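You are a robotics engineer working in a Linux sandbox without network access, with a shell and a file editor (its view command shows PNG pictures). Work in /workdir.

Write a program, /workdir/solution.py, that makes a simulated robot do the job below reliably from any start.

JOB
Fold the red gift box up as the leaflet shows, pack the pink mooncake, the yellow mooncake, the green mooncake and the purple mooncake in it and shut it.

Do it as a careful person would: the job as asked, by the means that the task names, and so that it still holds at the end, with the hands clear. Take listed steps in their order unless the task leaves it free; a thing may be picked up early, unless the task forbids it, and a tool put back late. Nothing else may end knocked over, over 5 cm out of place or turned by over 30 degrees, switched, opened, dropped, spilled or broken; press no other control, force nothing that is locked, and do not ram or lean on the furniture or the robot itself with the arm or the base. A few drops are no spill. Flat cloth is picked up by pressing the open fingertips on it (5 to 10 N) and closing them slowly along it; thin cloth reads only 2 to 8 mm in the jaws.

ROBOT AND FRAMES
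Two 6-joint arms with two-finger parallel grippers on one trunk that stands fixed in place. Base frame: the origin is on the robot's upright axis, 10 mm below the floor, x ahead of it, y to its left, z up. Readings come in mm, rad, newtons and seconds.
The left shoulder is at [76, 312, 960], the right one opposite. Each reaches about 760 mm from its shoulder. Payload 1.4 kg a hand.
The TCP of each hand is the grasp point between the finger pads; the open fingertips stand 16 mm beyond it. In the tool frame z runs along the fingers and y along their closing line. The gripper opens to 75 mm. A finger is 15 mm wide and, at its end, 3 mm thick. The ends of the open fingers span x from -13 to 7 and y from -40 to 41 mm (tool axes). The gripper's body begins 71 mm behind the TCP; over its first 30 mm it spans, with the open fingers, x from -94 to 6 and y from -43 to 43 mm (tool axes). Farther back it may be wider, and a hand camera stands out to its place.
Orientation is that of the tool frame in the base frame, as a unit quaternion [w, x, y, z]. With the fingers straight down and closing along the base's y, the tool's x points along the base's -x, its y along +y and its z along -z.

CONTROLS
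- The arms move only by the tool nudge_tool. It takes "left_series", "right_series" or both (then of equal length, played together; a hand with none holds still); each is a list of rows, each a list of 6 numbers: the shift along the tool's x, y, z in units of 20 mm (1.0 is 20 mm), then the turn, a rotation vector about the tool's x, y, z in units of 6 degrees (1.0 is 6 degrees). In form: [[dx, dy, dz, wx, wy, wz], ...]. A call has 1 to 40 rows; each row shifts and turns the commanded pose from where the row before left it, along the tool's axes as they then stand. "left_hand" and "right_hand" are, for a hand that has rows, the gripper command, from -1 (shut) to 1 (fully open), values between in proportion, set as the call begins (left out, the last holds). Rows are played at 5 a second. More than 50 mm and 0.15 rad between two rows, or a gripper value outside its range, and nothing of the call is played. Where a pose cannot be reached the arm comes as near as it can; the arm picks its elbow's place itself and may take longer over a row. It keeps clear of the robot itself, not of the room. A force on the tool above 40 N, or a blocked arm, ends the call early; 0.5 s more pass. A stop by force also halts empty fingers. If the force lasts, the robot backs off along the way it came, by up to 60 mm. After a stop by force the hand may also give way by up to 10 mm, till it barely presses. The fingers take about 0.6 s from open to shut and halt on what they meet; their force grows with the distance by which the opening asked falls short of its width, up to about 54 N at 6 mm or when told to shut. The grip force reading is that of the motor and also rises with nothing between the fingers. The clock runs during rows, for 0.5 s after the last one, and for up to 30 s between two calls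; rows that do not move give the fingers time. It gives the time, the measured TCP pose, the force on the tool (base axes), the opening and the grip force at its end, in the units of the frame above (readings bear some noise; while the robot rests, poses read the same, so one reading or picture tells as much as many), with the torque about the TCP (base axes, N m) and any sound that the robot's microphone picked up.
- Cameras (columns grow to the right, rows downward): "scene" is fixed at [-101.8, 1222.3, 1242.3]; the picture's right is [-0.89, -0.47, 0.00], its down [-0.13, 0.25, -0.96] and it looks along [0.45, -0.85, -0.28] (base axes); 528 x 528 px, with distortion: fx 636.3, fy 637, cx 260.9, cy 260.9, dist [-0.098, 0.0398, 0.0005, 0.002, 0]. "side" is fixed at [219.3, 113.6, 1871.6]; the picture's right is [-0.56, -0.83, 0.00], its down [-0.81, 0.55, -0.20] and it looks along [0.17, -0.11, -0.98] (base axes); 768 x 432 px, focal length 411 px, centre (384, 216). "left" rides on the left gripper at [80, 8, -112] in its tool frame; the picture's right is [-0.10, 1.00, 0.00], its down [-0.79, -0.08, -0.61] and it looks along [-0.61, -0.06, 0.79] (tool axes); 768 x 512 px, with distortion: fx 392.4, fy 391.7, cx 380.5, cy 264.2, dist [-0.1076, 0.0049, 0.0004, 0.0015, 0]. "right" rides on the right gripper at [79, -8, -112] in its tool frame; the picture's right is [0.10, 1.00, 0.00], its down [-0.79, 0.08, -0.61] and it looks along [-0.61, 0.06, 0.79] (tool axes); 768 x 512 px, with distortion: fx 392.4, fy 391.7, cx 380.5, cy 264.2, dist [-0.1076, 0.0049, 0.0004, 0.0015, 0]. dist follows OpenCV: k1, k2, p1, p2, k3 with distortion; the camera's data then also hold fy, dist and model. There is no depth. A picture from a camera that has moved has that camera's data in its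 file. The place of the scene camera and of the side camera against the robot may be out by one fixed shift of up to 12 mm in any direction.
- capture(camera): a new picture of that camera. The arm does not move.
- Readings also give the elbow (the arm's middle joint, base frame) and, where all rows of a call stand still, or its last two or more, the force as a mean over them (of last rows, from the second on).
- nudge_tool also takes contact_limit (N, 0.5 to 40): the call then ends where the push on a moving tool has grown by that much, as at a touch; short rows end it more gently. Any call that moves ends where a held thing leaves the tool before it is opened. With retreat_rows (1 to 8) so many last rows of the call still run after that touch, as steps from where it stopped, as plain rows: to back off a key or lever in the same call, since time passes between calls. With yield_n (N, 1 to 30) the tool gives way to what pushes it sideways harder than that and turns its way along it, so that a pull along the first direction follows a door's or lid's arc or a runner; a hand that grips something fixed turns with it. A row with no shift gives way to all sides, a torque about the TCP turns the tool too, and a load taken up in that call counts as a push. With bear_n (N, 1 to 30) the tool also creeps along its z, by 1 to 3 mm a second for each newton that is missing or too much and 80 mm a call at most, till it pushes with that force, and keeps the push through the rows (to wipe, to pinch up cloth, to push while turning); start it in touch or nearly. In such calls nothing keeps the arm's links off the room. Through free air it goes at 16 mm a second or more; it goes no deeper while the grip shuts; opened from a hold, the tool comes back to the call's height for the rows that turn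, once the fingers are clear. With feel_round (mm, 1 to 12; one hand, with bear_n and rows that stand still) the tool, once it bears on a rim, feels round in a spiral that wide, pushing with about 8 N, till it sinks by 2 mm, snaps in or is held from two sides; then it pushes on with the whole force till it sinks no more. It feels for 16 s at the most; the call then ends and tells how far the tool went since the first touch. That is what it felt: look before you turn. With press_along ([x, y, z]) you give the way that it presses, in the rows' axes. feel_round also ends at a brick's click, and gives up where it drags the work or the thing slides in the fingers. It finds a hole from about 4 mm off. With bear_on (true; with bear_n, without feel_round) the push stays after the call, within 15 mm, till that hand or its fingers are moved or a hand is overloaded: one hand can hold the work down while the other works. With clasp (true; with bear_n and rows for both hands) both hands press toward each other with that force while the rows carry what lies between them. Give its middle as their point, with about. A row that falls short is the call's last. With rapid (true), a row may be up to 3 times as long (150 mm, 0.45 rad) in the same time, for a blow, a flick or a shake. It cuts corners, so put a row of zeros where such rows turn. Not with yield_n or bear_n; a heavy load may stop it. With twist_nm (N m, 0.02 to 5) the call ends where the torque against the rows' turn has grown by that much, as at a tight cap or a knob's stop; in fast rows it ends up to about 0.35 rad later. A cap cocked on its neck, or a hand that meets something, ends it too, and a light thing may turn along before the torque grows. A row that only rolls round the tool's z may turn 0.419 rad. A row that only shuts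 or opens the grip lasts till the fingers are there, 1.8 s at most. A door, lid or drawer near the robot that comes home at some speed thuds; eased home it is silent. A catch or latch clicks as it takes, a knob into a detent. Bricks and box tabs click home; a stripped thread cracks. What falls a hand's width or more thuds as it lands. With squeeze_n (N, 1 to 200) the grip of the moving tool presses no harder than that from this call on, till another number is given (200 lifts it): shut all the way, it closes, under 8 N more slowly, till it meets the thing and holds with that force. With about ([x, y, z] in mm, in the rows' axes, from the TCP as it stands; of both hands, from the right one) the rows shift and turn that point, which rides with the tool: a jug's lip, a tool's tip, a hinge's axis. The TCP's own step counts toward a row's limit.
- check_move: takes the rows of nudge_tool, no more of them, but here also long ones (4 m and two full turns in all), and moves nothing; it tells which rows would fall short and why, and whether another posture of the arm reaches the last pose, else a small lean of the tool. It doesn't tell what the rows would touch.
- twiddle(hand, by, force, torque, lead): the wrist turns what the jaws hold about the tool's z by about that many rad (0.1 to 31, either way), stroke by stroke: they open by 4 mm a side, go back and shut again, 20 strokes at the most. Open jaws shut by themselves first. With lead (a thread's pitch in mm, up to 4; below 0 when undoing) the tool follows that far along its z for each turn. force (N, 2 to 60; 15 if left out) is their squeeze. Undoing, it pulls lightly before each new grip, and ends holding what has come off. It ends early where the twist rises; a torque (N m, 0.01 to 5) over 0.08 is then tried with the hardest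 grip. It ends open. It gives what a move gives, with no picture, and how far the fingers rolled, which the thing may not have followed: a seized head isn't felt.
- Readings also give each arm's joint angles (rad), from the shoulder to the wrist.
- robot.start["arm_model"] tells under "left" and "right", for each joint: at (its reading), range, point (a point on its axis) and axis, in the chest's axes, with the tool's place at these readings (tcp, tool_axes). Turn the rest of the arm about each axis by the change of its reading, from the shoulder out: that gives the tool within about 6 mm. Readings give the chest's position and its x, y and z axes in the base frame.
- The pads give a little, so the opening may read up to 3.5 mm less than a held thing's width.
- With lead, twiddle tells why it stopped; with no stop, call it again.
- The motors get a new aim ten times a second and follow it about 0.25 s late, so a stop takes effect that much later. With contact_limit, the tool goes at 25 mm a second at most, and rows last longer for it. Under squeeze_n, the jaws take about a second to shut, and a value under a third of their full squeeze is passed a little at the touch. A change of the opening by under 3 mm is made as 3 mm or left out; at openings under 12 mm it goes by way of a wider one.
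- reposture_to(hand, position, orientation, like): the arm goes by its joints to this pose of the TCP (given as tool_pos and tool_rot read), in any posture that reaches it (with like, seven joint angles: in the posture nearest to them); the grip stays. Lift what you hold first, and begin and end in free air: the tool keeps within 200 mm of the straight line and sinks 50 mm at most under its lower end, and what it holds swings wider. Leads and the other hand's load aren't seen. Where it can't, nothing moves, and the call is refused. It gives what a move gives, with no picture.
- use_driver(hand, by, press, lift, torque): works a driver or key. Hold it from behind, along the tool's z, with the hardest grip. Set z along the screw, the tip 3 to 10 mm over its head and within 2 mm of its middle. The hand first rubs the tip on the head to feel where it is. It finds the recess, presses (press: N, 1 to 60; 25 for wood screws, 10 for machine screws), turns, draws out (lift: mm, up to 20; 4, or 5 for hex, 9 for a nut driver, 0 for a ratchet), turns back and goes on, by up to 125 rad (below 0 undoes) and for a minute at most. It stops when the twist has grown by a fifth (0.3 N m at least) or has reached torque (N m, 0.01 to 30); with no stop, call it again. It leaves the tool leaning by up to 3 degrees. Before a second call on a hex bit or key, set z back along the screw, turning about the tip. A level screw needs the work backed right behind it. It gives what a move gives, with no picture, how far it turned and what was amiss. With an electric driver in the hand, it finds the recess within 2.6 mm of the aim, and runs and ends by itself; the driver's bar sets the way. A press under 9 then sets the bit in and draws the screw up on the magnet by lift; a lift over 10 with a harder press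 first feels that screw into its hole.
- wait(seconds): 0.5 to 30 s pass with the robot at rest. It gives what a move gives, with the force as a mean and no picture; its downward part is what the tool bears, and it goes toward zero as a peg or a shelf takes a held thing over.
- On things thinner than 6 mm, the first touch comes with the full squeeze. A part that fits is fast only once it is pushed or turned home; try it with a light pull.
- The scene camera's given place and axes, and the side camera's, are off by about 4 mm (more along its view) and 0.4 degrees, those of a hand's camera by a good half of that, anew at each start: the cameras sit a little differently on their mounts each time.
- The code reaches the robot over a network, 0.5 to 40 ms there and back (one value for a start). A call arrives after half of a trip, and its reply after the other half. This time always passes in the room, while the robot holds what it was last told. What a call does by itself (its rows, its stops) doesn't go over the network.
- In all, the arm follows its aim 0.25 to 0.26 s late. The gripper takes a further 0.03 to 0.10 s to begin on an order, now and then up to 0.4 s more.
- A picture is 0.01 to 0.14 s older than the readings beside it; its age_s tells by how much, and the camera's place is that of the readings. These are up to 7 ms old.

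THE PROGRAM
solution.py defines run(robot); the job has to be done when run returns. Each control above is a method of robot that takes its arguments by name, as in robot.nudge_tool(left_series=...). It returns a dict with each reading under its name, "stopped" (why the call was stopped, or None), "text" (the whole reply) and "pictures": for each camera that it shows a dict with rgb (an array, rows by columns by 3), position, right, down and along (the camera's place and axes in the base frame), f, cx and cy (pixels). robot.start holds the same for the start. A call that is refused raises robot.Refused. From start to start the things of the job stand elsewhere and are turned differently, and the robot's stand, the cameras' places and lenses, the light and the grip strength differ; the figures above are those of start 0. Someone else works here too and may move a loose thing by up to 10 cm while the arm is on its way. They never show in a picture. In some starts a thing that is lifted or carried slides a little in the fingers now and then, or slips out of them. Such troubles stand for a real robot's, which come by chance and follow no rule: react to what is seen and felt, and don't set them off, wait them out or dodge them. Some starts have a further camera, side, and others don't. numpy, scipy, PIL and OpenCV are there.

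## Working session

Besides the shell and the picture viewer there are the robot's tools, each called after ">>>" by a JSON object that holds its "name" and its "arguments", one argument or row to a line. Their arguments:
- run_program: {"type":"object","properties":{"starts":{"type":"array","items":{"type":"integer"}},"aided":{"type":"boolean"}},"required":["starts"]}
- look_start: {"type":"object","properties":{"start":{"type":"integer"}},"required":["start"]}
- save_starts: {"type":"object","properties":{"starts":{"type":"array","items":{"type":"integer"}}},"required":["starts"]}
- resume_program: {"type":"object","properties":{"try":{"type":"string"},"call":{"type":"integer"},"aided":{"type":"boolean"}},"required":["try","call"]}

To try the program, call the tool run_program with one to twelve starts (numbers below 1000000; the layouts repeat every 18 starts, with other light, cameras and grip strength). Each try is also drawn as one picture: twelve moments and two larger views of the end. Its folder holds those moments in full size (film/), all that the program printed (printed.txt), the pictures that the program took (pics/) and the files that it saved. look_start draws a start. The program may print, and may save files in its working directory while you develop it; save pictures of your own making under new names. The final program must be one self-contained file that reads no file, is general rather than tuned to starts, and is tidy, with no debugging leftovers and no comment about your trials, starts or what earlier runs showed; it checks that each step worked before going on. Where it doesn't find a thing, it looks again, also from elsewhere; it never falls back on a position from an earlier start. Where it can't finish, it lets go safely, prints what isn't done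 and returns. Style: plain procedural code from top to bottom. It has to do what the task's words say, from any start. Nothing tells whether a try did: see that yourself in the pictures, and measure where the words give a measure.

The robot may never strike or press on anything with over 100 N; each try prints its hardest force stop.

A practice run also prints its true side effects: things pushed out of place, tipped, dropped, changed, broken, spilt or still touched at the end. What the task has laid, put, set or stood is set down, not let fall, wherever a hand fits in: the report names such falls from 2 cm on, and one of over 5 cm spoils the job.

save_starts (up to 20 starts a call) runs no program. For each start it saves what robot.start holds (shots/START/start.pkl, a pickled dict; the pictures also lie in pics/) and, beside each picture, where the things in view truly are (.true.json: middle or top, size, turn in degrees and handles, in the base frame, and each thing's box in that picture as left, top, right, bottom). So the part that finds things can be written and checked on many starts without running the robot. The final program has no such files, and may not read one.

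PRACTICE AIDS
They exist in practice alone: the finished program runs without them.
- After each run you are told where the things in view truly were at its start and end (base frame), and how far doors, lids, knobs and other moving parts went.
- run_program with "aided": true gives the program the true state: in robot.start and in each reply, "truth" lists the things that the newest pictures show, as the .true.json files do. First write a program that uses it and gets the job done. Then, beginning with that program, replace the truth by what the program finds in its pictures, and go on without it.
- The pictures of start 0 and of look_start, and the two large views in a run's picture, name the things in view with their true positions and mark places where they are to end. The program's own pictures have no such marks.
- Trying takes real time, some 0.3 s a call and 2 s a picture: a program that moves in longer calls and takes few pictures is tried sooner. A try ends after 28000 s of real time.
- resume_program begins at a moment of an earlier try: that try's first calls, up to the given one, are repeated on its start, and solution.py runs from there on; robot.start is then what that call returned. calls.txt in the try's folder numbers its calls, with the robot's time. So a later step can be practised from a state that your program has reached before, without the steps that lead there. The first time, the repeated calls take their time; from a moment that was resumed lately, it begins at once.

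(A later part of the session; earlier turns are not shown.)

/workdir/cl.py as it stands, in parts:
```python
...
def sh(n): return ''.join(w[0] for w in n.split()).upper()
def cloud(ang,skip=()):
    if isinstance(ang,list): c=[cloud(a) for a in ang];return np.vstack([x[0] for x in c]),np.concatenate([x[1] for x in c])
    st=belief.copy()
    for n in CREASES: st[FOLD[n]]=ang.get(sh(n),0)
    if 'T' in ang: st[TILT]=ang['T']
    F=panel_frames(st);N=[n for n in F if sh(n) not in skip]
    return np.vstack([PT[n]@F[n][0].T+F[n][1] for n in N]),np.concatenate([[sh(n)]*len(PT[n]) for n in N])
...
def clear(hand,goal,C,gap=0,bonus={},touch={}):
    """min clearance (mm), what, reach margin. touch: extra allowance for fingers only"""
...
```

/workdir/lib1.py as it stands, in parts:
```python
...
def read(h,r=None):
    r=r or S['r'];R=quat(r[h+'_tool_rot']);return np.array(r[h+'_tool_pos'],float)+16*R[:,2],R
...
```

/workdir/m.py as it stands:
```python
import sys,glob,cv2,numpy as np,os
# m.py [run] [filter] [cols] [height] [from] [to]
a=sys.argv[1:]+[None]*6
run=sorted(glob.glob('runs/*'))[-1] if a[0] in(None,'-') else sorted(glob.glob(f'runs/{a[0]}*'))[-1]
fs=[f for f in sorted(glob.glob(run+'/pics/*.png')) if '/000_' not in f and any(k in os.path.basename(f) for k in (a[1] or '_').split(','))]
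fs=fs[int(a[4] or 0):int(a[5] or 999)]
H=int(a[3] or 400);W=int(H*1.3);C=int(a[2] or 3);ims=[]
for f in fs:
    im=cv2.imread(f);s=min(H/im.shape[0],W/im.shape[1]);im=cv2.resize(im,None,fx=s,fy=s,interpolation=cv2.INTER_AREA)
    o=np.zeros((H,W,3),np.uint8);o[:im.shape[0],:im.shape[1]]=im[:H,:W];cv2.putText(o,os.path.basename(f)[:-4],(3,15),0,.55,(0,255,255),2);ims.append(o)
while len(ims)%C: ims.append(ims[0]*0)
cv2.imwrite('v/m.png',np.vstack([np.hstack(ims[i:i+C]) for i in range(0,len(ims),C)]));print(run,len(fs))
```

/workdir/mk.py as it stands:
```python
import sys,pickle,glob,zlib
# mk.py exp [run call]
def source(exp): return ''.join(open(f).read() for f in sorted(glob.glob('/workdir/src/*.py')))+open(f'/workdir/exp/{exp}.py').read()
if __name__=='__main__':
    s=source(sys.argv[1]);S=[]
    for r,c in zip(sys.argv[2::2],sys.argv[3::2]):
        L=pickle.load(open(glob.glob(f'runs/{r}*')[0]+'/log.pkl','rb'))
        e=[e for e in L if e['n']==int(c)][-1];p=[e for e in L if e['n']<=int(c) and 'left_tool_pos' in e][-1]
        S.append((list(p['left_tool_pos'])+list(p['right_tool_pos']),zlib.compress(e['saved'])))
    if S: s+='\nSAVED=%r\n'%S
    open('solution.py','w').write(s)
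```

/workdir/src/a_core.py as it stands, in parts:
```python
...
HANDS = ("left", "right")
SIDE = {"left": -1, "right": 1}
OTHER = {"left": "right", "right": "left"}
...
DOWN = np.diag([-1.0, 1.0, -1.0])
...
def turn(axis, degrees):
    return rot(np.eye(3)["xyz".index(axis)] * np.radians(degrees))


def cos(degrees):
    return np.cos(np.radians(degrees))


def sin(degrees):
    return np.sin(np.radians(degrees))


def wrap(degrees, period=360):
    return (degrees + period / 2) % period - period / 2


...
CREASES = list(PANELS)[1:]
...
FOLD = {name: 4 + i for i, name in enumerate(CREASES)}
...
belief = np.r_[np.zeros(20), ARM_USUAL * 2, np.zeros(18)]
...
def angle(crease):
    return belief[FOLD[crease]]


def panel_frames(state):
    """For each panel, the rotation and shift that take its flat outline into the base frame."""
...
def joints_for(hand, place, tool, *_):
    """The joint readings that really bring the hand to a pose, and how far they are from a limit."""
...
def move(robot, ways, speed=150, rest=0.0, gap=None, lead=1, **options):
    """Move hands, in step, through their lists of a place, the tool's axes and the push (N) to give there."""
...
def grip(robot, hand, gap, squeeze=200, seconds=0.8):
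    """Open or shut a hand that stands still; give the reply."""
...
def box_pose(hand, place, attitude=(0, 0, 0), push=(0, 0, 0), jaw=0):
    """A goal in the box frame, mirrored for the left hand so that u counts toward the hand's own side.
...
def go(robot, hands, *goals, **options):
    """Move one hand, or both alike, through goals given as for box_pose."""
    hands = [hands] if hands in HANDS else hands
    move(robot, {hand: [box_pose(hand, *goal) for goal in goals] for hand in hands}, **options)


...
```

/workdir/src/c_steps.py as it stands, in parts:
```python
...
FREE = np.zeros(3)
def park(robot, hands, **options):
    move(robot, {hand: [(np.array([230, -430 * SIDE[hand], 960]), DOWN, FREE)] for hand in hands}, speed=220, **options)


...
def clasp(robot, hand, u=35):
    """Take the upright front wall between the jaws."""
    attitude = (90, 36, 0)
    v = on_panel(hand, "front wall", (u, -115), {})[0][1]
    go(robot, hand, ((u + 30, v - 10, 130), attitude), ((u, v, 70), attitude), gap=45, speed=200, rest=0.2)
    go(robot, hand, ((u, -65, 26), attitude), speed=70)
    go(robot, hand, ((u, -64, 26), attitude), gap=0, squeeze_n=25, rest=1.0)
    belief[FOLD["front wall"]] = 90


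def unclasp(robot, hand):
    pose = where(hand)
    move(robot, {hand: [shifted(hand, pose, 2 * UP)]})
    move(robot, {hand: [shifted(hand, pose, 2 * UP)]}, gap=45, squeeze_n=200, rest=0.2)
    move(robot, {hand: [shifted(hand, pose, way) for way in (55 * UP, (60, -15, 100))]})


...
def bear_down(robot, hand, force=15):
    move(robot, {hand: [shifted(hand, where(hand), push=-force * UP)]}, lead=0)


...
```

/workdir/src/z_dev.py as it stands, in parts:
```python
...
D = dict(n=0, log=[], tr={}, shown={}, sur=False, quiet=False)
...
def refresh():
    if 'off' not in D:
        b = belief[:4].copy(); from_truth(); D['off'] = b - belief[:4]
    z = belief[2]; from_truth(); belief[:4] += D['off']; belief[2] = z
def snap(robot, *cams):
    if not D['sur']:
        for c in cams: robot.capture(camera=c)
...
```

View /workdir/v/m.png

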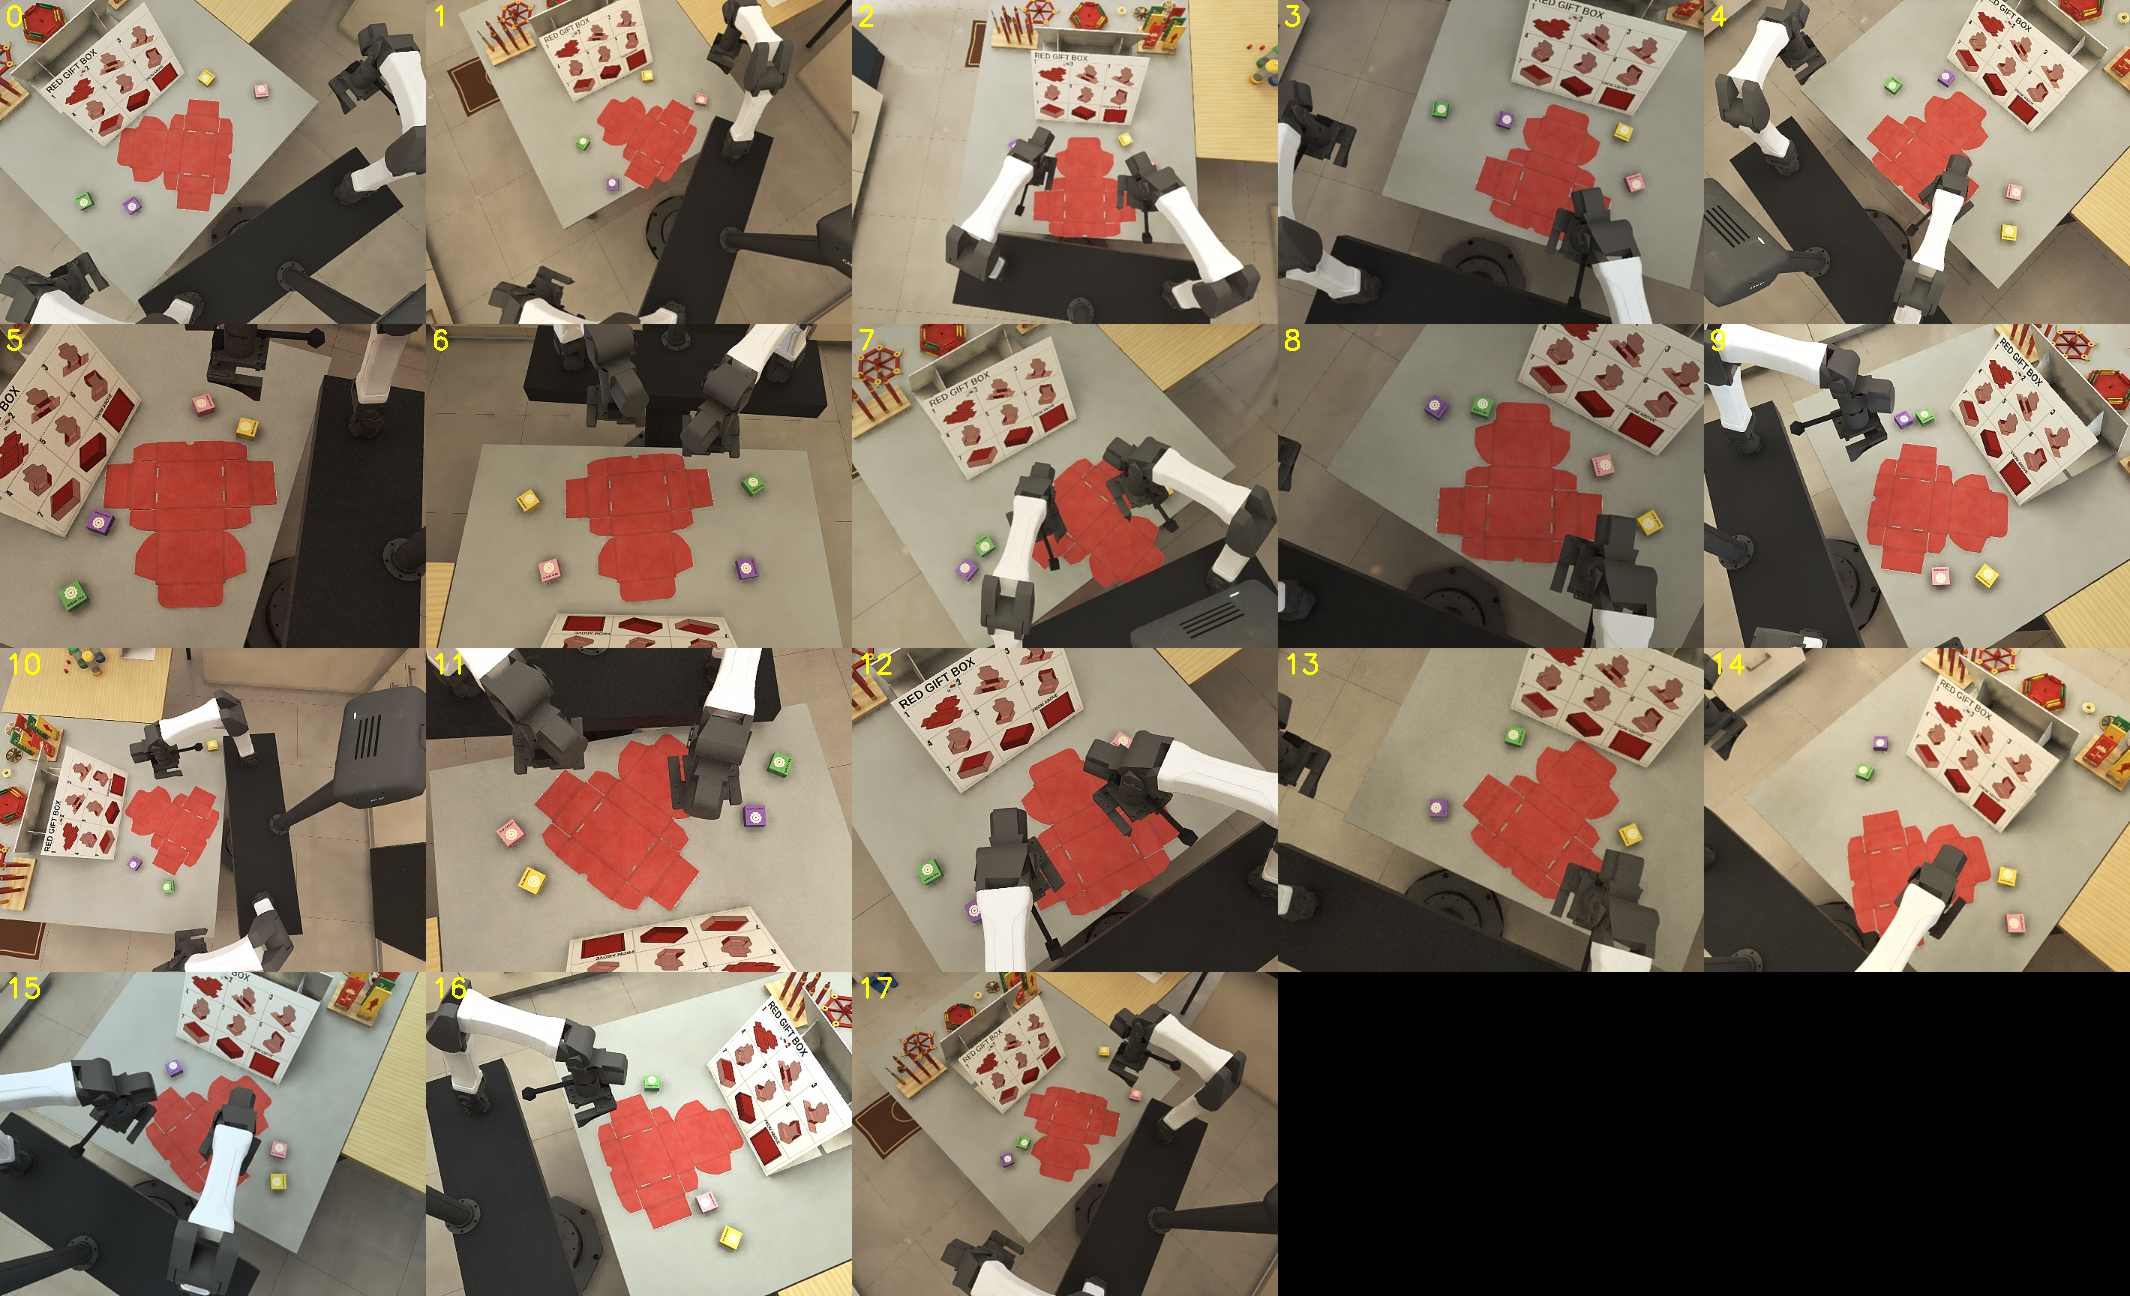

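```bash
cd /workdir && cat > src/d_pack.py <<'E'


# ---------------------------------------------------------------- the mooncakes

def over(x, y, yaw, tilt, height):
    """A goal for a hand that holds a mooncake this high above the table."""
    return np.array([x, y, belief[2] + 8 + height]), turn("z", yaw) @ turn("y", -tilt) @ DOWN, FREE


def take_cake(robot, hand, x, y, yaw, tilt):
    move(robot, {hand: [over(x, y, yaw, tilt, 130), over(x, y, yaw, tilt, 40)]}, gap=70, speed=200, rest=0.2)
    move(robot, {hand: [over(x, y, yaw, tilt, 2)]}, speed=50, rest=0.2)
    grip(robot, hand, 0, 4, 2.4)
    snap(robot, hand)
    move(robot, {hand: [over(x, y, yaw, tilt, 110)]})


def pack_cake(robot, hand, u, v, tilt):
    go(robot, hand, ((u + 90, -20, 110), (0, 0, tilt)), ((u, min(v, 10), 85), (0, 0, tilt)), ((u, v, 42), (0, 0, tilt)), rest=0.2)
    snap(robot, hand)
    go(robot, hand, ((u, v, 7), (0, 0, tilt)), speed=35, rest=0.2)
    grip(robot, hand, 54)
    go(robot, hand, ((u, v - 5, 42), (0, 0, tilt)), speed=70)
    go(robot, hand, ((u, min(v, 10), 85), (0, 0, tilt)), ((u + 90, -20, 120), (0, 0, tilt)))
E
cat > exp/h2.py <<'E'
def main(robot):
    refresh()
    for c,h,u,v,tilt in (('pink','right',30,31,35),('yellow','right',30,-24,26),('green','left',30,31,35),('purple','left',30,-24,22)):
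        t=D['tr'][c+' mooncake'];x,y=t['centre'][:2]+D['off'][:2]
        yaw=max([t['yaw']+90*q for q in range(4)],key=lambda a:joints_for(h,*over(x,y,a,tilt,0))[1]-abs(wrap(a))/300)
        take_cake(robot,h,x,y,yaw,tilt);pack_cake(robot,h,u,v,tilt)
        if c in('yellow','purple'): park(robot,[h])
    snap(robot,'side')
E
python3 mk.py h2 063 285
```

```text
(no output)
```

>>> {"name": "resume_program", "arguments": {
  "try": "063_start2",
  "call": 285,
  "aided": true
}}

```text
start 2: the program ran to its end; ended at 548 s after 21 calls; force stops 1, the hardest at 61 N; side effects: none; picture: runs/064_start2/film.png
truly, at the start (base frame, mm): red gift box middle [308.0, 19.0, 747.0], turned -83.0 degrees; pink mooncake middle [507.0, -232.0, 758.0], turned -104.0 degrees; red gift box inside top [312.0, 19.0, 749.0], turned -83.0 degrees; yellow mooncake middle [612.0, -121.0, 758.0], turned -147.0 degrees; green mooncake middle [393.0, 332.0, 758.0], turned -173.0 degrees; purple mooncake middle [520.0, 343.0, 758.0], turned 131.0 degrees; red gift box right wall top middle [326.0, -130.0, 747.0], turned to 0.0 degrees (shut 90.0, open 0.0); red gift box right outer wall middle [322.0, -98.0, 747.0], turned to 0.0 degrees (shut 90.0, open 0.0); red gift box right inner wall middle [330.0, -161.0, 747.0], turned to 0.0 degrees (shut 90.0, open 0.0); red gift box left inner wall middle [285.0, 199.0, 747.0], turned to 0.0 degrees (shut 90.0, open 0.0); red gift box left wall top middle [289.0, 168.0, 747.0], turned to 0.0 degrees (shut 90.0, open 0.0); red gift box right front ear middle [231.0, -105.0, 747.0], turned to -0.0 degrees (shut 90.0, open 0.0); red gift box left back ear middle [385.0, 143.0, 747.0], turned to 0.0 degrees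 (shut 90.0, open 0.0); red gift box left outer wall middle [293.0, 136.0, 747.0], turned to 0.0 degrees (shut 90.0, open 0.0); red gift box right back ear middle [413.0, -82.0, 747.0], turned to 0.0 degrees (shut 90.0, open 0.0); red gift box front wall middle [216.0, 7.0, 747.0], turned to 0.0 degrees (shut 90.0, open 0.0)
truly, at the end (base frame, mm): red gift box middle [393.0, 142.0, 747.0], turned -135.0 degrees; pink mooncake middle [398.0, 101.0, 761.0], turned -137.0 degrees; red gift box inside top [396.0, 139.0, 749.0], turned -135.0 degrees; yellow mooncake middle [433.0, -37.0, 758.0], turned -146.0 degrees; green mooncake middle [393.0, 332.0, 758.0], turned -173.0 degrees; purple mooncake middle [520.0, 343.0, 758.0], turned 131.0 degrees; red gift box right back ear middle [358.0, 57.0, 775.0], turned to 89.6 degrees (shut 90.0, open 0.0); red gift box right lid wing middle [365.0, 31.0, 869.0], turned to 1.2 degrees (shut 90.0, open 0.0); red gift box right outer wall middle [331.0, 80.0, 777.0], turned to 89.6 degrees (shut 90.0, open 0.0); red gift box right inner wall middle [336.0, 85.0, 778.0], turned to 97.7 degrees (shut 90.0, open 0.0); red gift box right wall top middle [333.0, 82.0, 806.0], turned to 81.5 degrees (shut 90.0, open 0.0); red gift box back wall middle [438.0, 98.0, 777.0], turned to 91.3 degrees (shut 90.0, open 0.0); red gift box lid middle [435.0, 100.0, 868.0], turned to 1.6 degrees (shut 90.0, open 0.0); red gift box front wall middle [347.0, 188.0, 776.0], turned to 89.5 degrees (shut 90.0, open 0.0); red gift box tuck flap middle [432.0, 104.0, 955.0], turned to 0.7 degrees (shut 90.0, open 0.0); red gift box left inner wall middle [450.0, 200.0, 778.0], turned to 98.4 degrees (shut 90.0, open 0.0)
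truly, parts that move: red gift box right wall top turns from 90 (shut) to 0 (open) degrees: 0 at the start, 0 to 81.7 on the way, 81.5 at the end; red gift box right outer wall turns from 90 (shut) to 0 (open) degrees: 0 at the start, 0 to 89.6 on the way, 89.6 at the end; red gift box right inner wall turns from 90 (shut) to 0 (open) degrees: 0 at the start, 0 to 97.7 on the way, 97.7 at the end; red gift box left inner wall turns from 90 (shut) to 0 (open) degrees: 0 at the start, 0 to 109.9 on the way, 98.4 at the end; red gift box left wall top turns from 90 (shut) to 0 (open) degrees: 0 at the start, 0 to 99.1 on the way, 80.7 at the end; red gift box right front ear turns from 90 (shut) to 0 (open) degrees: -0 at the start, -0 to 89.6 on the way, 89.6 at the end; red gift box left back ear turns from 90 (shut) to 0 (open) degrees: 0 at the start, 0 to 90 on the way, 89.6 at the end; red gift box left outer wall turns from 90 (shut) to 0 (open) degrees: 0 at the start, 0 to 90.4 on the way, 89.6 at the end
```

```bash
cd /workdir && ./o - ; python3 m.py - "" 5 260
```

```text
== runs/064_start2
286 take_ca r(207 109 45)e(0 -2 -1)F(0 1 1)g70.0/0 BW=89 FW=89 GM=393,332,758/-173 L=-14 LBE=90 LFE=90 LIW=98 LLW=16 LOW=90 LWT=81 PM=515,-220,758/-116 PM=520,343,758/131 RBE=90 RFE=90 RGB=408,-12,747
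287 take_ca r(207 109 7)e(-1 -1 0)F(1 1 2)g70.0/0   
288 grip r (0, 4, 2.4) (206 108 7) g47.6/7  
290 take_ca r(207 109 115)e(-2 2 -2)F(1 -2 -1)g47.6/7 PM=517,-219,864/-117  
291 pack_ca r(30 31 42)e(0 -4 -5)F(2 -2 0)g47.6/6 PM=435,-42,787/-90t2  
293 pack_ca r(30 31 7)e(-3 -2 3)F(1 0 5)g47.6/6 PM=438,-38,761/-90  
294 grip r (54,) (27 29 6) g53.6/0  
295 pack_ca r(30 26 42)e(-2 0 -3)F(1 0 -2)g53.6/0   
296 pack_ca r(120 -20 120)e(-3 1 1)F(-2 1 -1)g53.6/0   
297 take_ca r(107 205 46)e(-1 0 2)F(0 0 1)g69.6/0LIM-0.02 L=-12 PM=457,-43,761/-82 RGB=420,-21,747/-83  
298 take_ca r(107 205 8)e(-1 0 3)F(0 1 1)g69.6/0   
299 grip r (0, 4, 2.4) (106 205 7) g47.6/7  
301 take_ca r(107 205 116)e(-3 5 -3)F(1 -3 0)g47.6/7 BL=767,77,879/-86 YM=615,-120,863/-147t1  
302 pack_ca r(30 -24 42)e(-32 28 54)F(4 -6 24)g47.6/8 BW=91 L=20 PM=409,69,761/-119 RGB=390,109,747/-122 RLW=4 YM=416,-9,849/179t11  
306 pack_ca r(23 -16 1)e(0 0 0)F(0 1 -2)g43.2/0 L=2 PM=398,101,761/-137 RGB=393,142,747/-135 RLW=1 YM=433,-37,758/-146  
UNFINISHED stopped in row 6 (right hand): the force on the tool passed its limit at 61 N (the readings are from after the stop); the commanded pose is now the measured one
END t=548 BL=767,77,879/-86 BW=91 FW=90 GM=393,332,758/-173 L=2 LBE=90 LFE=90 LIW=98 LLW=16 LOW=90 LWT=81 PM=398,101,761/-137 PM=520,343,758/131 RBE=90 RFE=90 RGB=393,142,747/-135 RIW=98 RLW=1 ROW=90 
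runs/064_start2 4
```

View /workdir/v/m.png

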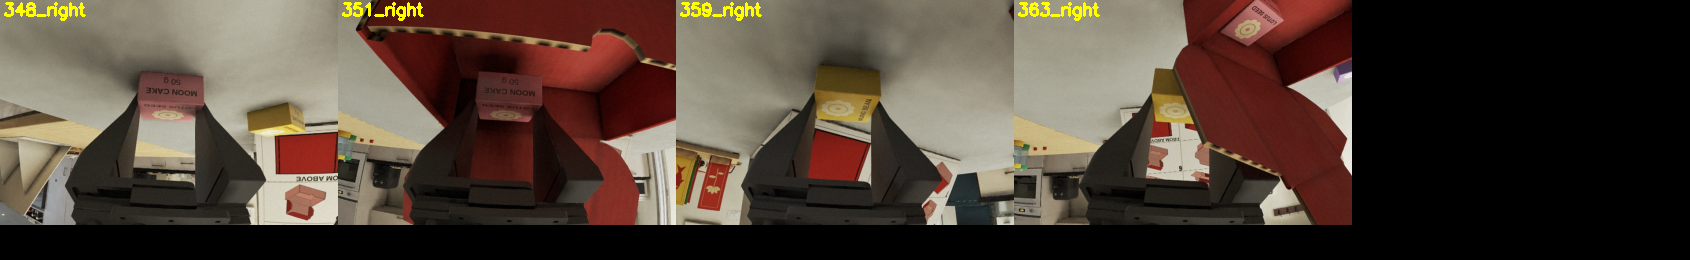

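```bash
cd /workdir
python3 - <<'E'
s=open('exp/h2.py').read()
s=s.replace("take_cake(robot,h,x,y,yaw,tilt);pack","via=((250,40,120),(20,0,30));go(robot,h,via,((230,150,120),(20,0,30)));take_cake(robot,h,x,y,yaw,tilt);go(robot,h,((230,150,120),(20,0,30)),via);pack").replace("('pink','right',30,31,35),","")
open('exp/h2.py','w').write(s)
E
python3 mk.py h2 064 296; cat cl.py
```

```text
"""clearance checks for design"""
import numpy as np,glob,itertools
from scipy.spatial import ConvexHull
exec(''.join(open(f).read() for f in sorted(glob.glob('/workdir/src/[a-y]*.py'))))
belief[20:]=0;np.set_printoptions(precision=2,suppress=True,linewidth=170)
def _pts(o):
    o=np.array(o,float);e=np.vstack([np.linspace(a,b,int(np.linalg.norm(b-a)/5)+2) for a,b in zip(o,np.roll(o,1,0))])
    g=np.array([(u,v) for u in np.arange(o[:,0].min(),o[:,0].max(),9) for v in np.arange(o[:,1].min(),o[:,1].max(),9) if cv2.pointPolygonTest(np.float32(o),(u,v),True)>3]).reshape(-1,2)
    p=np.vstack([e,g]);return np.c_[p,np.zeros(len(p))]
PT={n:_pts(p[3]) for n,p in PANELS.items()}
def slab(L): return np.array([(x,y,z) for z,x0,x1,t in L for x in(x0,x1) for y in(0,t)],float)
FING=[slab([(-12,-15,6,4.5),(-28,-32,6,8)]),slab([(-28,-32,6,8),(-38,-45,6,12)]),slab([(-38,-45,6,12),(-61,-95,6,22),(-70,-95,6,24)])]
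BODY=[corners((-95,6),(-45,45),(-71,-105)),corners((-78,-10),(-34,34),(-100,-182)),corners((70,102),(-16,16),(-126,-156)),corners((-10,80),(-6,6),(-140,-155))]
EQ=lambda v:np.unique(ConvexHull(v).equations.round(4),axis=0)
FE=[EQ(v) for v in FING];BE=[EQ(v) for v in BODY]
ZT=[999]
def sh(n): return ''.join(w[0] for w in n.split()).upper()
def cloud(ang,skip=()):
    if isinstance(ang,list): c=[cloud(a) for a in ang];return np.vstack([x[0] for x in c]),np.concatenate([x[1] for x in c])
    st=belief.copy()
    for n in CREASES: st[FOLD[n]]=ang.get(sh(n),0)
    if 'T' in ang: st[TILT]=ang['T']
    F=panel_frames(st);N=[n for n in F if sh(n) not in skip]
    return np.vstack([PT[n]@F[n][0].T+F[n][1] for n in N]),np.concatenate([[sh(n)]*len(PT[n]) for n in N])
def spheres(hand,p,R):
    q=inverse(hand,p,R)[0];W=p+R@[-44,0,-182.3];B=turn('z',SIDE[hand]*np.degrees(q[0]));pit=q[1]+q[2]+q[3]-np.pi
    f=B@[np.cos(pit),0,-np.sin(pit)];u=B@[np.sin(pit),0,np.cos(pit)];J4=W+74*u
    E=np.array([60,-300*SIDE[hand],960])+B@[20+264*np.sin(q[1]),0,264*np.cos(q[1])]
    return np.array([W,W+45*f,W+45*f+40*u,J4,J4*.8+E*.2,J4*.6+E*.4]),np.array([38,40,36,48,42,42])
def verts(hand,goal,gap):
    p,R,_=box_pose(hand,*goal);V=np.vstack([(v+[0,gap/2,0])*[1,s,1] for v in FING for s in(1,-1)]+BODY);return V@R.T+p
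def dense(hand,goal,gap):
    p,R,_=box_pose(hand,*goal);P=[]
    for v in [(v+[0,gap/2,0])*[1,s,1] for v in FING for s in(1,-1)]+BODY:
        P+=[np.linspace(a,b,5) for a,b in itertools.combinations(v,2)]
    c,r=spheres(hand,p,R);d=np.array([x for x in itertools.product((-1,0,1),repeat=3) if any(x)]);d=d/np.linalg.norm(d,axis=1)[:,None]
    return np.vstack([np.unique(np.vstack(P).round(),axis=0)@R.T+p]+[a+b*d for a,b in zip(c,r)])
def clear(hand,goal,C,gap=0,bonus={},touch={}):
    """min clearance (mm), what, reach margin. touch: extra allowance for fingers only"""
    p,R,_=box_pose(hand,*goal);P,N=C;L=(P-p)@R;A=np.c_[L[:,0],abs(L[:,1])-gap/2,L[:,2]]
    df=np.min([(A@e[:,:3].T+e[:,3]).max(1) for e in FE],0)
    for k,b in touch.items(): df=df+b*(N==k)*(P[:,2]<belief[2]+ZT[0])
    c,r=spheres(hand,p,R);ds=[df]+[(L@e[:,:3].T+e[:,3]).max(1) for e in BE]+[(np.linalg.norm(P[:,None]-c,axis=2)-r).min(1)]
    o=[(d.min(),k+'~'+N[d.argmin()]) for d,k in zip(ds,('fing','body','neck','cam','stalk','wrist'))]
    V=verts(hand,goal,gap);o.append((V[np.r_[8:24,32:len(V)],2].min()-belief[2]+4,'table'))
    def chest(V,r=0): return (np.maximum(V[:,0]-155,V[:,2]-878)-r).min()
    def post(V,r=0): return (np.hypot(V[:,0]-70,abs(V[:,1])-300)-60-r).min()
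    o.append((min(chest(V),chest(c,r),post(V),post(c,r))-10,'chest'))
    return (*min(o),joints_for(hand,p,R)[1])
def best(hand,place,ang,poses,gap=0,jaw=0,touch={},grid=None,other=None,top=3,cap=18):
    grid=grid or (range(-60,151,15),range(-20,71,10),range(-30,61,10));S={a:(99,'') for a in itertools.product(*grid)}
    for ps in poses:
        belief[:4]=ps[0],ps[1],740,ps[2];C=cloud(ang)
        if other: d=dense(OTHER[hand],*other);C=np.vstack([C[0],d]),np.r_[C[1],['hand']*len(d)]
        for a in list(S):
            g=(place,a,FREE,jaw);m=joints_for(hand,*box_pose(hand,*g))[1]
            if m<0: del S[a];continue
            d,w,m=clear(hand,g,C,gap,touch=touch);S[a]=min(S[a],(round(d),w),(round(m*150),'reach'))
            if S[a][0]<-15: del S[a]
    return sorted(S.items(),key=lambda x:-x[1][0])[:top]
def path(hand,items,poses,gap=0,touch={},other=None):
    for g,ang in items:
        r=[]
        for ps in poses:
            belief[:4]=ps[0],ps[1],740,ps[2];C=cloud(ang)
            if other: d=dense(OTHER[hand],*other);C=np.vstack([C[0],d]),np.r_[C[1],['hand']*len(d)]
            r.append(clear(hand,g,C,gap,touch=touch))
        print(np.round(g[0]),np.round(g[1]),'%.0f %s'%min(r)[:2],'m%.2f'%min(x[2] for x in r))
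```

>>> {"name": "resume_program", "arguments": {
  "try": "064_start2",
  "call": 296,
  "aided": true
}}

```text
start 2: the program ran to its end; ended at 612 s after 42 calls; force stops 0; side effects: none; picture: runs/065_start2/film.png
truly, at the start (base frame, mm): red gift box middle [308.0, 19.0, 747.0], turned -83.0 degrees; pink mooncake middle [507.0, -232.0, 758.0], turned -104.0 degrees; red gift box inside top [312.0, 19.0, 749.0], turned -83.0 degrees; yellow mooncake middle [612.0, -121.0, 758.0], turned -147.0 degrees; green mooncake middle [393.0, 332.0, 758.0], turned -173.0 degrees; purple mooncake middle [520.0, 343.0, 758.0], turned 131.0 degrees; red gift box right wall top middle [326.0, -130.0, 747.0], turned to 0.0 degrees (shut 90.0, open 0.0); red gift box right outer wall middle [322.0, -98.0, 747.0], turned to 0.0 degrees (shut 90.0, open 0.0); red gift box right inner wall middle [330.0, -161.0, 747.0], turned to 0.0 degrees (shut 90.0, open 0.0); red gift box left inner wall middle [285.0, 199.0, 747.0], turned to 0.0 degrees (shut 90.0, open 0.0); red gift box left wall top middle [289.0, 168.0, 747.0], turned to 0.0 degrees (shut 90.0, open 0.0); red gift box right front ear middle [231.0, -105.0, 747.0], turned to -0.0 degrees (shut 90.0, open 0.0); red gift box left back ear middle [385.0, 143.0, 747.0], turned to 0.0 degrees (shut 90.0, open 0.0); red gift box left outer wall middle [293.0, 136.0, 747.0], turned to 0.0 degrees (shut 90.0, open 0.0); red gift box right back ear middle [413.0, -82.0, 747.0], turned to 0.0 degrees (shut 90.0, open 0.0); red gift box front wall middle [216.0, 7.0, 747.0], turned to 0.0 degrees (shut 90.0, open 0.0)
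truly, at the end (base frame, mm): red gift box middle [409.0, -12.0, 747.0], turned -91.0 degrees; pink mooncake middle [440.0, -43.0, 761.0], turned -87.0 degrees; red gift box inside top [413.0, -12.0, 749.0], turned -91.0 degrees; yellow mooncake middle [378.0, -42.0, 761.0], turned 179.0 degrees; green mooncake middle [439.0, 16.0, 761.0], turned 178.0 degrees; purple mooncake middle [380.0, 18.0, 761.0], turned 89.0 degrees; red gift box right front ear middle [371.0, -97.0, 776.0], turned to 89.6 degrees (shut 90.0, open 0.0); red gift box right wall top middle [407.0, -97.0, 806.0], turned to 81.6 degrees (shut 90.0, open 0.0); red gift box left front ear middle [374.0, 74.0, 776.0], turned to 89.6 degrees (shut 90.0, open 0.0); red gift box left wall top middle [410.0, 73.0, 806.0], turned to 80.7 degrees (shut 90.0, open 0.0); red gift box right outer wall middle [407.0, -100.0, 777.0], turned to 89.6 degrees (shut 90.0, open 0.0); red gift box right lid wing middle [489.0, -112.0, 867.0], turned to 0.2 degrees (shut 90.0, open 0.0); red gift box right inner wall middle [407.0, -93.0, 778.0], turned to 97.6 degrees (shut 90.0, open 0.0); red gift box left lid wing middle [486.0, 85.0, 869.0], turned to 16.0 degrees (shut 90.0, open 0.0); red gift box left outer wall middle [410.0, 77.0, 777.0], turned to 89.6 degrees (shut 90.0, open 0.0); red gift box left inner wall middle [410.0, 69.0, 778.0], turned to 98.5 degrees (shut 90.0, open 0.0)
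truly, parts that move: red gift box right wall top turns from 90 (shut) to 0 (open) degrees: 0 at the start, 0 to 81.6 on the way, 81.6 at the end; red gift box right outer wall turns from 90 (shut) to 0 (open) degrees: 0 at the start, 0 to 89.6 on the way, 89.6 at the end; red gift box right inner wall turns from 90 (shut) to 0 (open) degrees: 0 at the start, 0 to 97.6 on the way, 97.6 at the end; red gift box left inner wall turns from 90 (shut) to 0 (open) degrees: 0 at the start, 0 to 98.5 on the way, 98.5 at the end; red gift box left wall top turns from 90 (shut) to 0 (open) degrees: 0 at the start, 0 to 80.7 on the way, 80.7 at the end; red gift box right front ear turns from 90 (shut) to 0 (open) degrees: -0 at the start, -0 to 89.6 on the way, 89.6 at the end; red gift box left back ear turns from 90 (shut) to 0 (open) degrees: 0 at the start, 0 to 89.6 on the way, 89.6 at the end; red gift box left outer wall turns from 90 (shut) to 0 (open) degrees: 0 at the start, 0 to 89.6 on the way, 89.6 at the end
```

```bash
cd /workdir && ./o - "main|park"; python3 m.py - "" 4 300
```

```text
== runs/065_start2
298 take_ca r(108 205 46)e(-2 -1 2)F(0 0 1)g69.6/0LIM-0.02 BL=767,77,879/-86  
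299 take_ca r(108 205 8)e(-3 0 3)F(-1 0 1)g69.6/0   
300 grip r (0, 4, 2.4) (105 205 10) g47.2/7  
302 take_ca r(108 205 116)e(-3 3 -5)F(0 -3 -1)g47.2/7 YM=612,-121,857/-147  
304 pack_ca r(30 -24 42)e(0 -3 -4)F(0 0 0)g47.2/7 YM=377,-39,782/179t1  
306 pack_ca r(30 -24 7)e(-1 -3 9)F(1 -2 9)g47.2/7 YM=378,-39,761/179  
307 grip r (54,) (29 -26 4) g54.2/0  
308 pack_ca r(30 -29 42)e(-2 2 -3)F(0 1 -1)g54.2/0   
309 pack_ca r(120 -20 120)e(-3 0 1)F(-1 2 0)g54.2/0   
312 take_ca l(343 -19 45)e(-1 -3 -3)F(-1 0 1)g70.4/0   
313 take_ca l(343 -19 7)e(0 -4 -2)F(0 1 1)g70.4/0   
314 grip l (0, 4, 2.4) (342 -22 5) g47.6/6  
316 take_ca l(343 -19 115)e(1 7 3)F(1 1 -1)g47.6/6 GM=400,330,872/-173t2  
318 pack_ca l(30 31 42)e(3 -4 -3)F(3 -3 0)g47.6/7 GM=436,18,794/179t1  
320 pack_ca l(30 31 7)e(0 -2 0)F(0 0 1)g47.6/6 GM=439,16,762/178t1  
321 grip l (54,) (29 30 8) g53.6/0 PM=440,-42,761/-87 
322 pack_ca l(30 26 42)e(0 1 -3)F(1 1 -2)g53.6/0   
323 pack_ca l(120 -20 120)e(-2 2 2)F(-1 1 0)g53.6/0   
325 take_ca l(355 107 46)e(3 -1 0)F(0 1 1)g69.6/0   
326 take_ca l(355 107 8)e(3 0 1)F(0 0 1)g69.6/0   
327 grip l (0, 4, 2.4) (358 108 9) g47.6/6  
329 take_ca l(355 107 116)e(3 3 -4)F(-1 0 -1)g47.6/7 PM=520,342,862/131  
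331 pack_ca l(30 -24 42)e(1 -2 -1)F(0 0 0)g47.6/7 PM=380,18,788/89t1  
333 pack_ca l(30 -24 7)e(1 -2 6)F(1 -2 4)g47.6/7 PM=380,18,761/89  
334 grip l (54,) (30 -24 8) g53.6/0 YM=378,-42,761/179 
335 pack_ca l(30 -29 42)e(0 2 -1)F(0 0 -1)g53.6/0   
336 pack_ca l(120 -20 120)e(0 1 0)F(-1 1 0)g53.6/0   
END t=0 BL=767,77,879/-86 BW=89 FW=89 GM=439,16,761/178 L=-14 LBE=90 LFE=90 LIW=98 LLW=16 LOW=90 LWT=81 PM=380,18,761/89 PM=440,-43,761/-87 RBE=90 RFE=90 RGB=409,-12,747/-91 RIW=98 ROW=90 RWT=82 TF=1 
runs/065_start2 7
```

View /workdir/v/m.png

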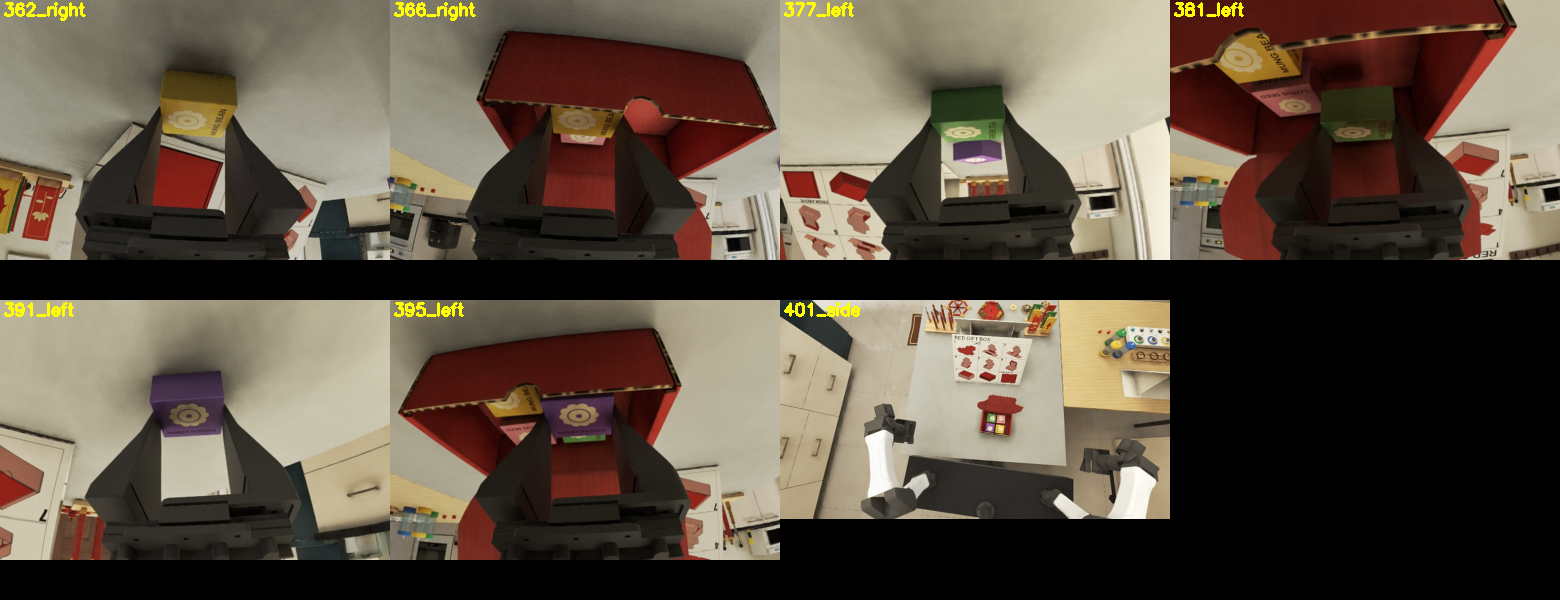

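```bash
cd /workdir && tail -2 runs/065*/calls.txt; cat > t.py <<'E'
from cl import *
import cl
def on_flap(hand, panel, spot, slant, angles):
    state = belief.copy()
    for n in CREASES: state[FOLD[n]]=angles.get(sh(n),0)
    rotation, shift = panel_frames(state)[panel]
    s=SIDE[hand]
    along, camera = np.array([-s*sin(slant), -cos(slant), 0]), np.array([s*cos(slant), -sin(slant), 0])
    return rotation @ [s*spot[0], spot[1], 0] + shift, rotation @ np.array([camera, np.cross(along, camera), along]).T, FREE
bp=cl.box_pose
cl.box_pose=lambda hand,*g: g if np.shape(g[1])==(3,3) else bp(hand,*g)
B=dict(FW=89,BW=89,RFE=90,RBE=90,LFE=90,LBE=90,ROW=90,LOW=90,RWT=82,LWT=82,RIW=98,LIW=98)
if __name__=='__main__':
  for ps in [(412,0,-90),(380,0,-90),(430,-120,-105),(430,120,-75)]:
    belief[:4]=ps[0],ps[1],740,ps[2]
    print(ps)
    for L in(-10,10):
     for sl in (45,60,75):
      o=[]
      for W in (0,45,95):
        a=dict(B,L=L,RLW=W);g=on_flap('right','right lid wing',(110,205),sl,a);o.append('%3.0f %-9s %5.2f'%clear('right',g,cloud(a,skip=['RLW']),3))
      print(' wing',L,sl,*o)
    for L in(-10,10):
     for sl in (45,60,75,90):
      o=[]
      for W in (0,50,100):
        a=dict(B,L=L,RLW=50,TF=W);g=on_flap('right','tuck flap',(45,266),sl,a);o.append('%3.0f %-9s %5.2f'%clear('right',g,cloud(a,skip=['TF']),3))
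      print(' tuck',L,sl,*o)
E
python3 t.py
```

```text
337 611.7 s nudge_tool
338 611.8 s capture
(412, 0, -90)
 wing -10 45  24 fing~TF    0.30  22 fing~TF    1.14  11 fing~TF    0.97
 wing -10 60  33 fing~L     0.45  34 fing~L     0.94  31 fing~L     0.97
 wing -10 75  37 fing~L     0.21  37 fing~L     0.67  37 fing~L     0.80
 wing 10 45  24 fing~TF    0.80  22 fing~TF    0.75  11 fing~TF    0.89
 wing 10 60  33 fing~L     0.52  34 fing~L     0.50  31 fing~L     0.67
 wing 10 75  37 fing~L     0.24  30 chest      0.14  17 chest      0.24
 tuck -10 45  17 fing~L    -0.03  17 fing~L     0.87  16 fing~L    -0.08
 tuck -10 60  15 fing~L     0.31  15 fing~L     0.73   3 body~RLW  -0.05
 tuck -10 75  14 fing~L     0.25  14 fing~L     0.41  -6 fing~RLW   0.03
 tuck -10 90  14 fing~L     0.12   7 body~RLW   0.14  -9 fing~RLW   0.14
 tuck 10 45  17 fing~L     0.88  17 fing~L     0.54  16 fing~L    -0.71
 tuck 10 60  15 fing~L     0.60  15 fing~L     0.53   3 body~RLW  -0.61
 tuck 10 75  14 fing~L     0.34  14 fing~L     0.49  -6 fing~RLW  -0.42
 tuck 10 90  14 fing~L     0.15   7 body~RLW   0.16  -9 fing~RLW  -0.04
(380, 0, -90)
 wing -10 45  24 fing~TF    0.42  22 fing~TF    1.13  11 fing~TF    0.99
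 wing -10 60  33 fing~L     0.47  34 fing~L     0.81  31 fing~L     0.94
 wing -10 75  37 fing~L     0.21  37 fing~L     0.54  37 fing~L     0.74
 wing 10 45  24 fing~TF    0.82  22 fing~TF    0.63  11 fing~TF    0.81
 wing 10 60  33 fing~L     0.53   8 chest      0.38  31 fing~L     0.60
 wing 10 75  37 fing~L     0.24  21 chest      0.06  19 chest      0.22
 tuck -10 45  17 fing~L     0.26  17 fing~L     0.89  15 chest     -0.17
 tuck -10 60  15 fing~L     0.49  15 fing~L     0.76   3 body~RLW  -0.14
 tuck -10 75  14 fing~L     0.26  14 fing~L     0.43  -6 fing~RLW  -0.06
 tuck -10 90  14 fing~L     0.14   7 body~RLW   0.16  -9 fing~RLW   0.05
 tuck 10 45  17 fing~L     0.90   5 chest      0.44 -13 chest     -0.83
 tuck 10 60  15 fing~L     0.62  14 chest      0.41   3 body~RLW  -0.73
 tuck 10 75  14 fing~L     0.35  14 fing~L     0.46  -6 fing~RLW  -0.54
 tuck 10 90  14 fing~L     0.17   7 body~RLW   0.08  -9 fing~RLW  -0.15
(430, -120, -105)
 wing -10 45  24 fing~TF    0.38  22 fing~TF    1.05  11 fing~TF    1.04
 wing -10 60  33 fing~L     0.45  34 fing~L     0.75  31 fing~L     0.88
 wing -10 75  37 fing~L     0.22  24 chest      0.48  37 fing~L     0.64
 wing 10 45  24 fing~TF    0.73   7 chest      0.55  11 fing~TF    0.68
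 wing 10 60  33 fing~L     0.50 -13 chest      0.31  28 chest      0.47
 wing 10 75  37 fing~L     0.22   7 chest      0.02  18 chest      0.13
 tuck -10 45  17 fing~L     0.26  17 fing~L     0.81  16 fing~L    -0.25
 tuck -10 60  15 fing~L     0.48  15 fing~L     0.69   3 body~RLW  -0.21
 tuck -10 75  14 fing~L     0.23  14 fing~L     0.36  -6 fing~RLW  -0.11
 tuck -10 90  14 fing~L     0.07   7 body~RLW   0.08  -9 fing~RLW   0.01
 tuck 10 45  17 fing~L     0.86 -22 chest      0.35  -8 chest     -0.96
 tuck 10 60  15 fing~L     0.58  -8 chest      0.34   3 body~RLW  -0.86
 tuck 10 75  14 fing~L     0.30  14 fing~L     0.40  -6 fing~RLW  -0.64
 tuck 10 90  14 fing~L     0.09   7 body~RLW   0.05  -9 fing~RLW  -0.20
(430, 120, -75)
 wing -10 45  24 fing~TF   -0.75  22 fing~TF    0.37  11 fing~TF    0.26
 wing -10 60  33 fing~L    -0.56  34 fing~L     0.99  31 fing~L     0.85
 wing -10 75  37 fing~L    -0.36  37 fing~L     0.97  37 fing~L     0.93
 wing 10 45  24 fing~TF    0.30  22 fing~TF    1.26  11 fing~TF    1.01
 wing 10 60  33 fing~L     0.41  34 fing~L     0.97  31 fing~L     0.87
 wing 10 75  37 fing~L     0.24  37 fing~L     0.42  37 fing~L     0.41
 tuck -10 45  17 fing~L    -1.11  17 fing~L     0.81  16 fing~L     0.24
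 tuck -10 60  15 fing~L    -0.79  15 fing~L     0.69   3 body~RLW   0.28
 tuck -10 75  14 fing~L    -0.38  14 fing~L     0.38  -6 fing~RLW   0.37
 tuck -10 90  14 fing~L     0.11   7 body~RLW   0.12  -9 fing~RLW   0.13
 tuck 10 45  17 fing~L     0.08  17 fing~L     0.73  16 fing~L    -0.31
 tuck 10 60  15 fing~L     0.33  15 fing~L     0.72   3 body~RLW  -0.22
 tuck 10 75  14 fing~L     0.31  14 fing~L     0.44  -6 fing~RLW  -0.05
 tuck 10 90  14 fing~L     0.13   7 body~RLW   0.14  -9 fing~RLW   0.15
```

```bash
cd /workdir && cp t.py fl.py && cat > src/e_lid.py <<'E'


# ---------------------------------------------------------------- the lid

def on_flap(hand, panel, spot, slant, angles, back=0.0):
    """A goal with one of the lid's flaps between the jaws, the fingers slanting inward from above."""
    state, s = belief.copy(), SIDE[hand]
    state[[FOLD[name] for name in angles]] = list(angles.values())
    rotation, shift = panel_frames(state)[panel]
    along, across = np.array([-s * sin(slant), -cos(slant), 0]), np.array([s * cos(slant), -sin(slant), 0])
    return rotation @ ([s * spot[0], spot[1], 0] - back * along) + shift, rotation @ np.array([across, np.cross(along, across), along]).T, FREE


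def twist_flap(robot, hand, name, spot, slant, stages):
    def flap(lid, a, back=0.0):
        return on_flap(hand, name, spot, slant, {"lid": lid, name: a}, back)
    def meet(back):
        return flap(angle("lid"), angle(name), back)[0], *flap(max(angle("lid"), 0), angle(name))[1:]
    move(robot, {hand: [box_pose(hand, (220, 0, 170), (60, 40, 10)), meet(60), meet(35)]}, gap=40, rest=0.2)
    move(robot, {hand: [meet(0)]}, speed=70)
    grip(robot, hand, 0, 25, 1.2)
    move(robot, {hand: [flap(*stage) for stage in stages]}, speed=70, rest=3)
    snap(robot, 'scene')
    lid, a = stages[-1]
    move(robot, {hand: [flap(lid, 0.8 * a), flap(lid / 2, 0.58 * a)]}, speed=70)
    grip(robot, hand, 25)
    move(robot, {hand: [flap(lid / 2, 0.58 * a, 50), box_pose(hand, (200, -20, 180), (40, 40, 20))]})


def lid_wing(robot, hand):
    twist_flap(robot, hand, hand + " lid wing", (108, 203), 55, [(6, a) for a in (20, 40, 60, 80, 100)])


def tuck_flap(robot, hand):
    twist_flap(robot, hand, "tuck flap", (45, 266), 68, [(0, 15), (-6, 35), (-12, 55), (-16, 75), (-18, 95)])
E
sed -i 's/((u, -65, 26), attitude)/((u, -65, 30), attitude)/; s/((u, -64, 26), attitude)/((u, -64, 30), attitude)/' src/c_steps.py
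cat > exp/h2.py <<'E'
def main(robot):
    refresh()
    for h in HANDS:
        o=OTHER[h]
        clasp(robot,o);bear_down(robot,o);refresh()
        lid_wing(robot,h);refresh()
        if h=='right': tuck_flap(robot,h)
        unclasp(robot,o);go(robot,o,((220,-30,150),(60,35,10)));refresh()
    park(robot,HANDS)
    snap(robot,'side','scene')
E
python3 mk.py h2 065 338
```

```text
(no output)
```

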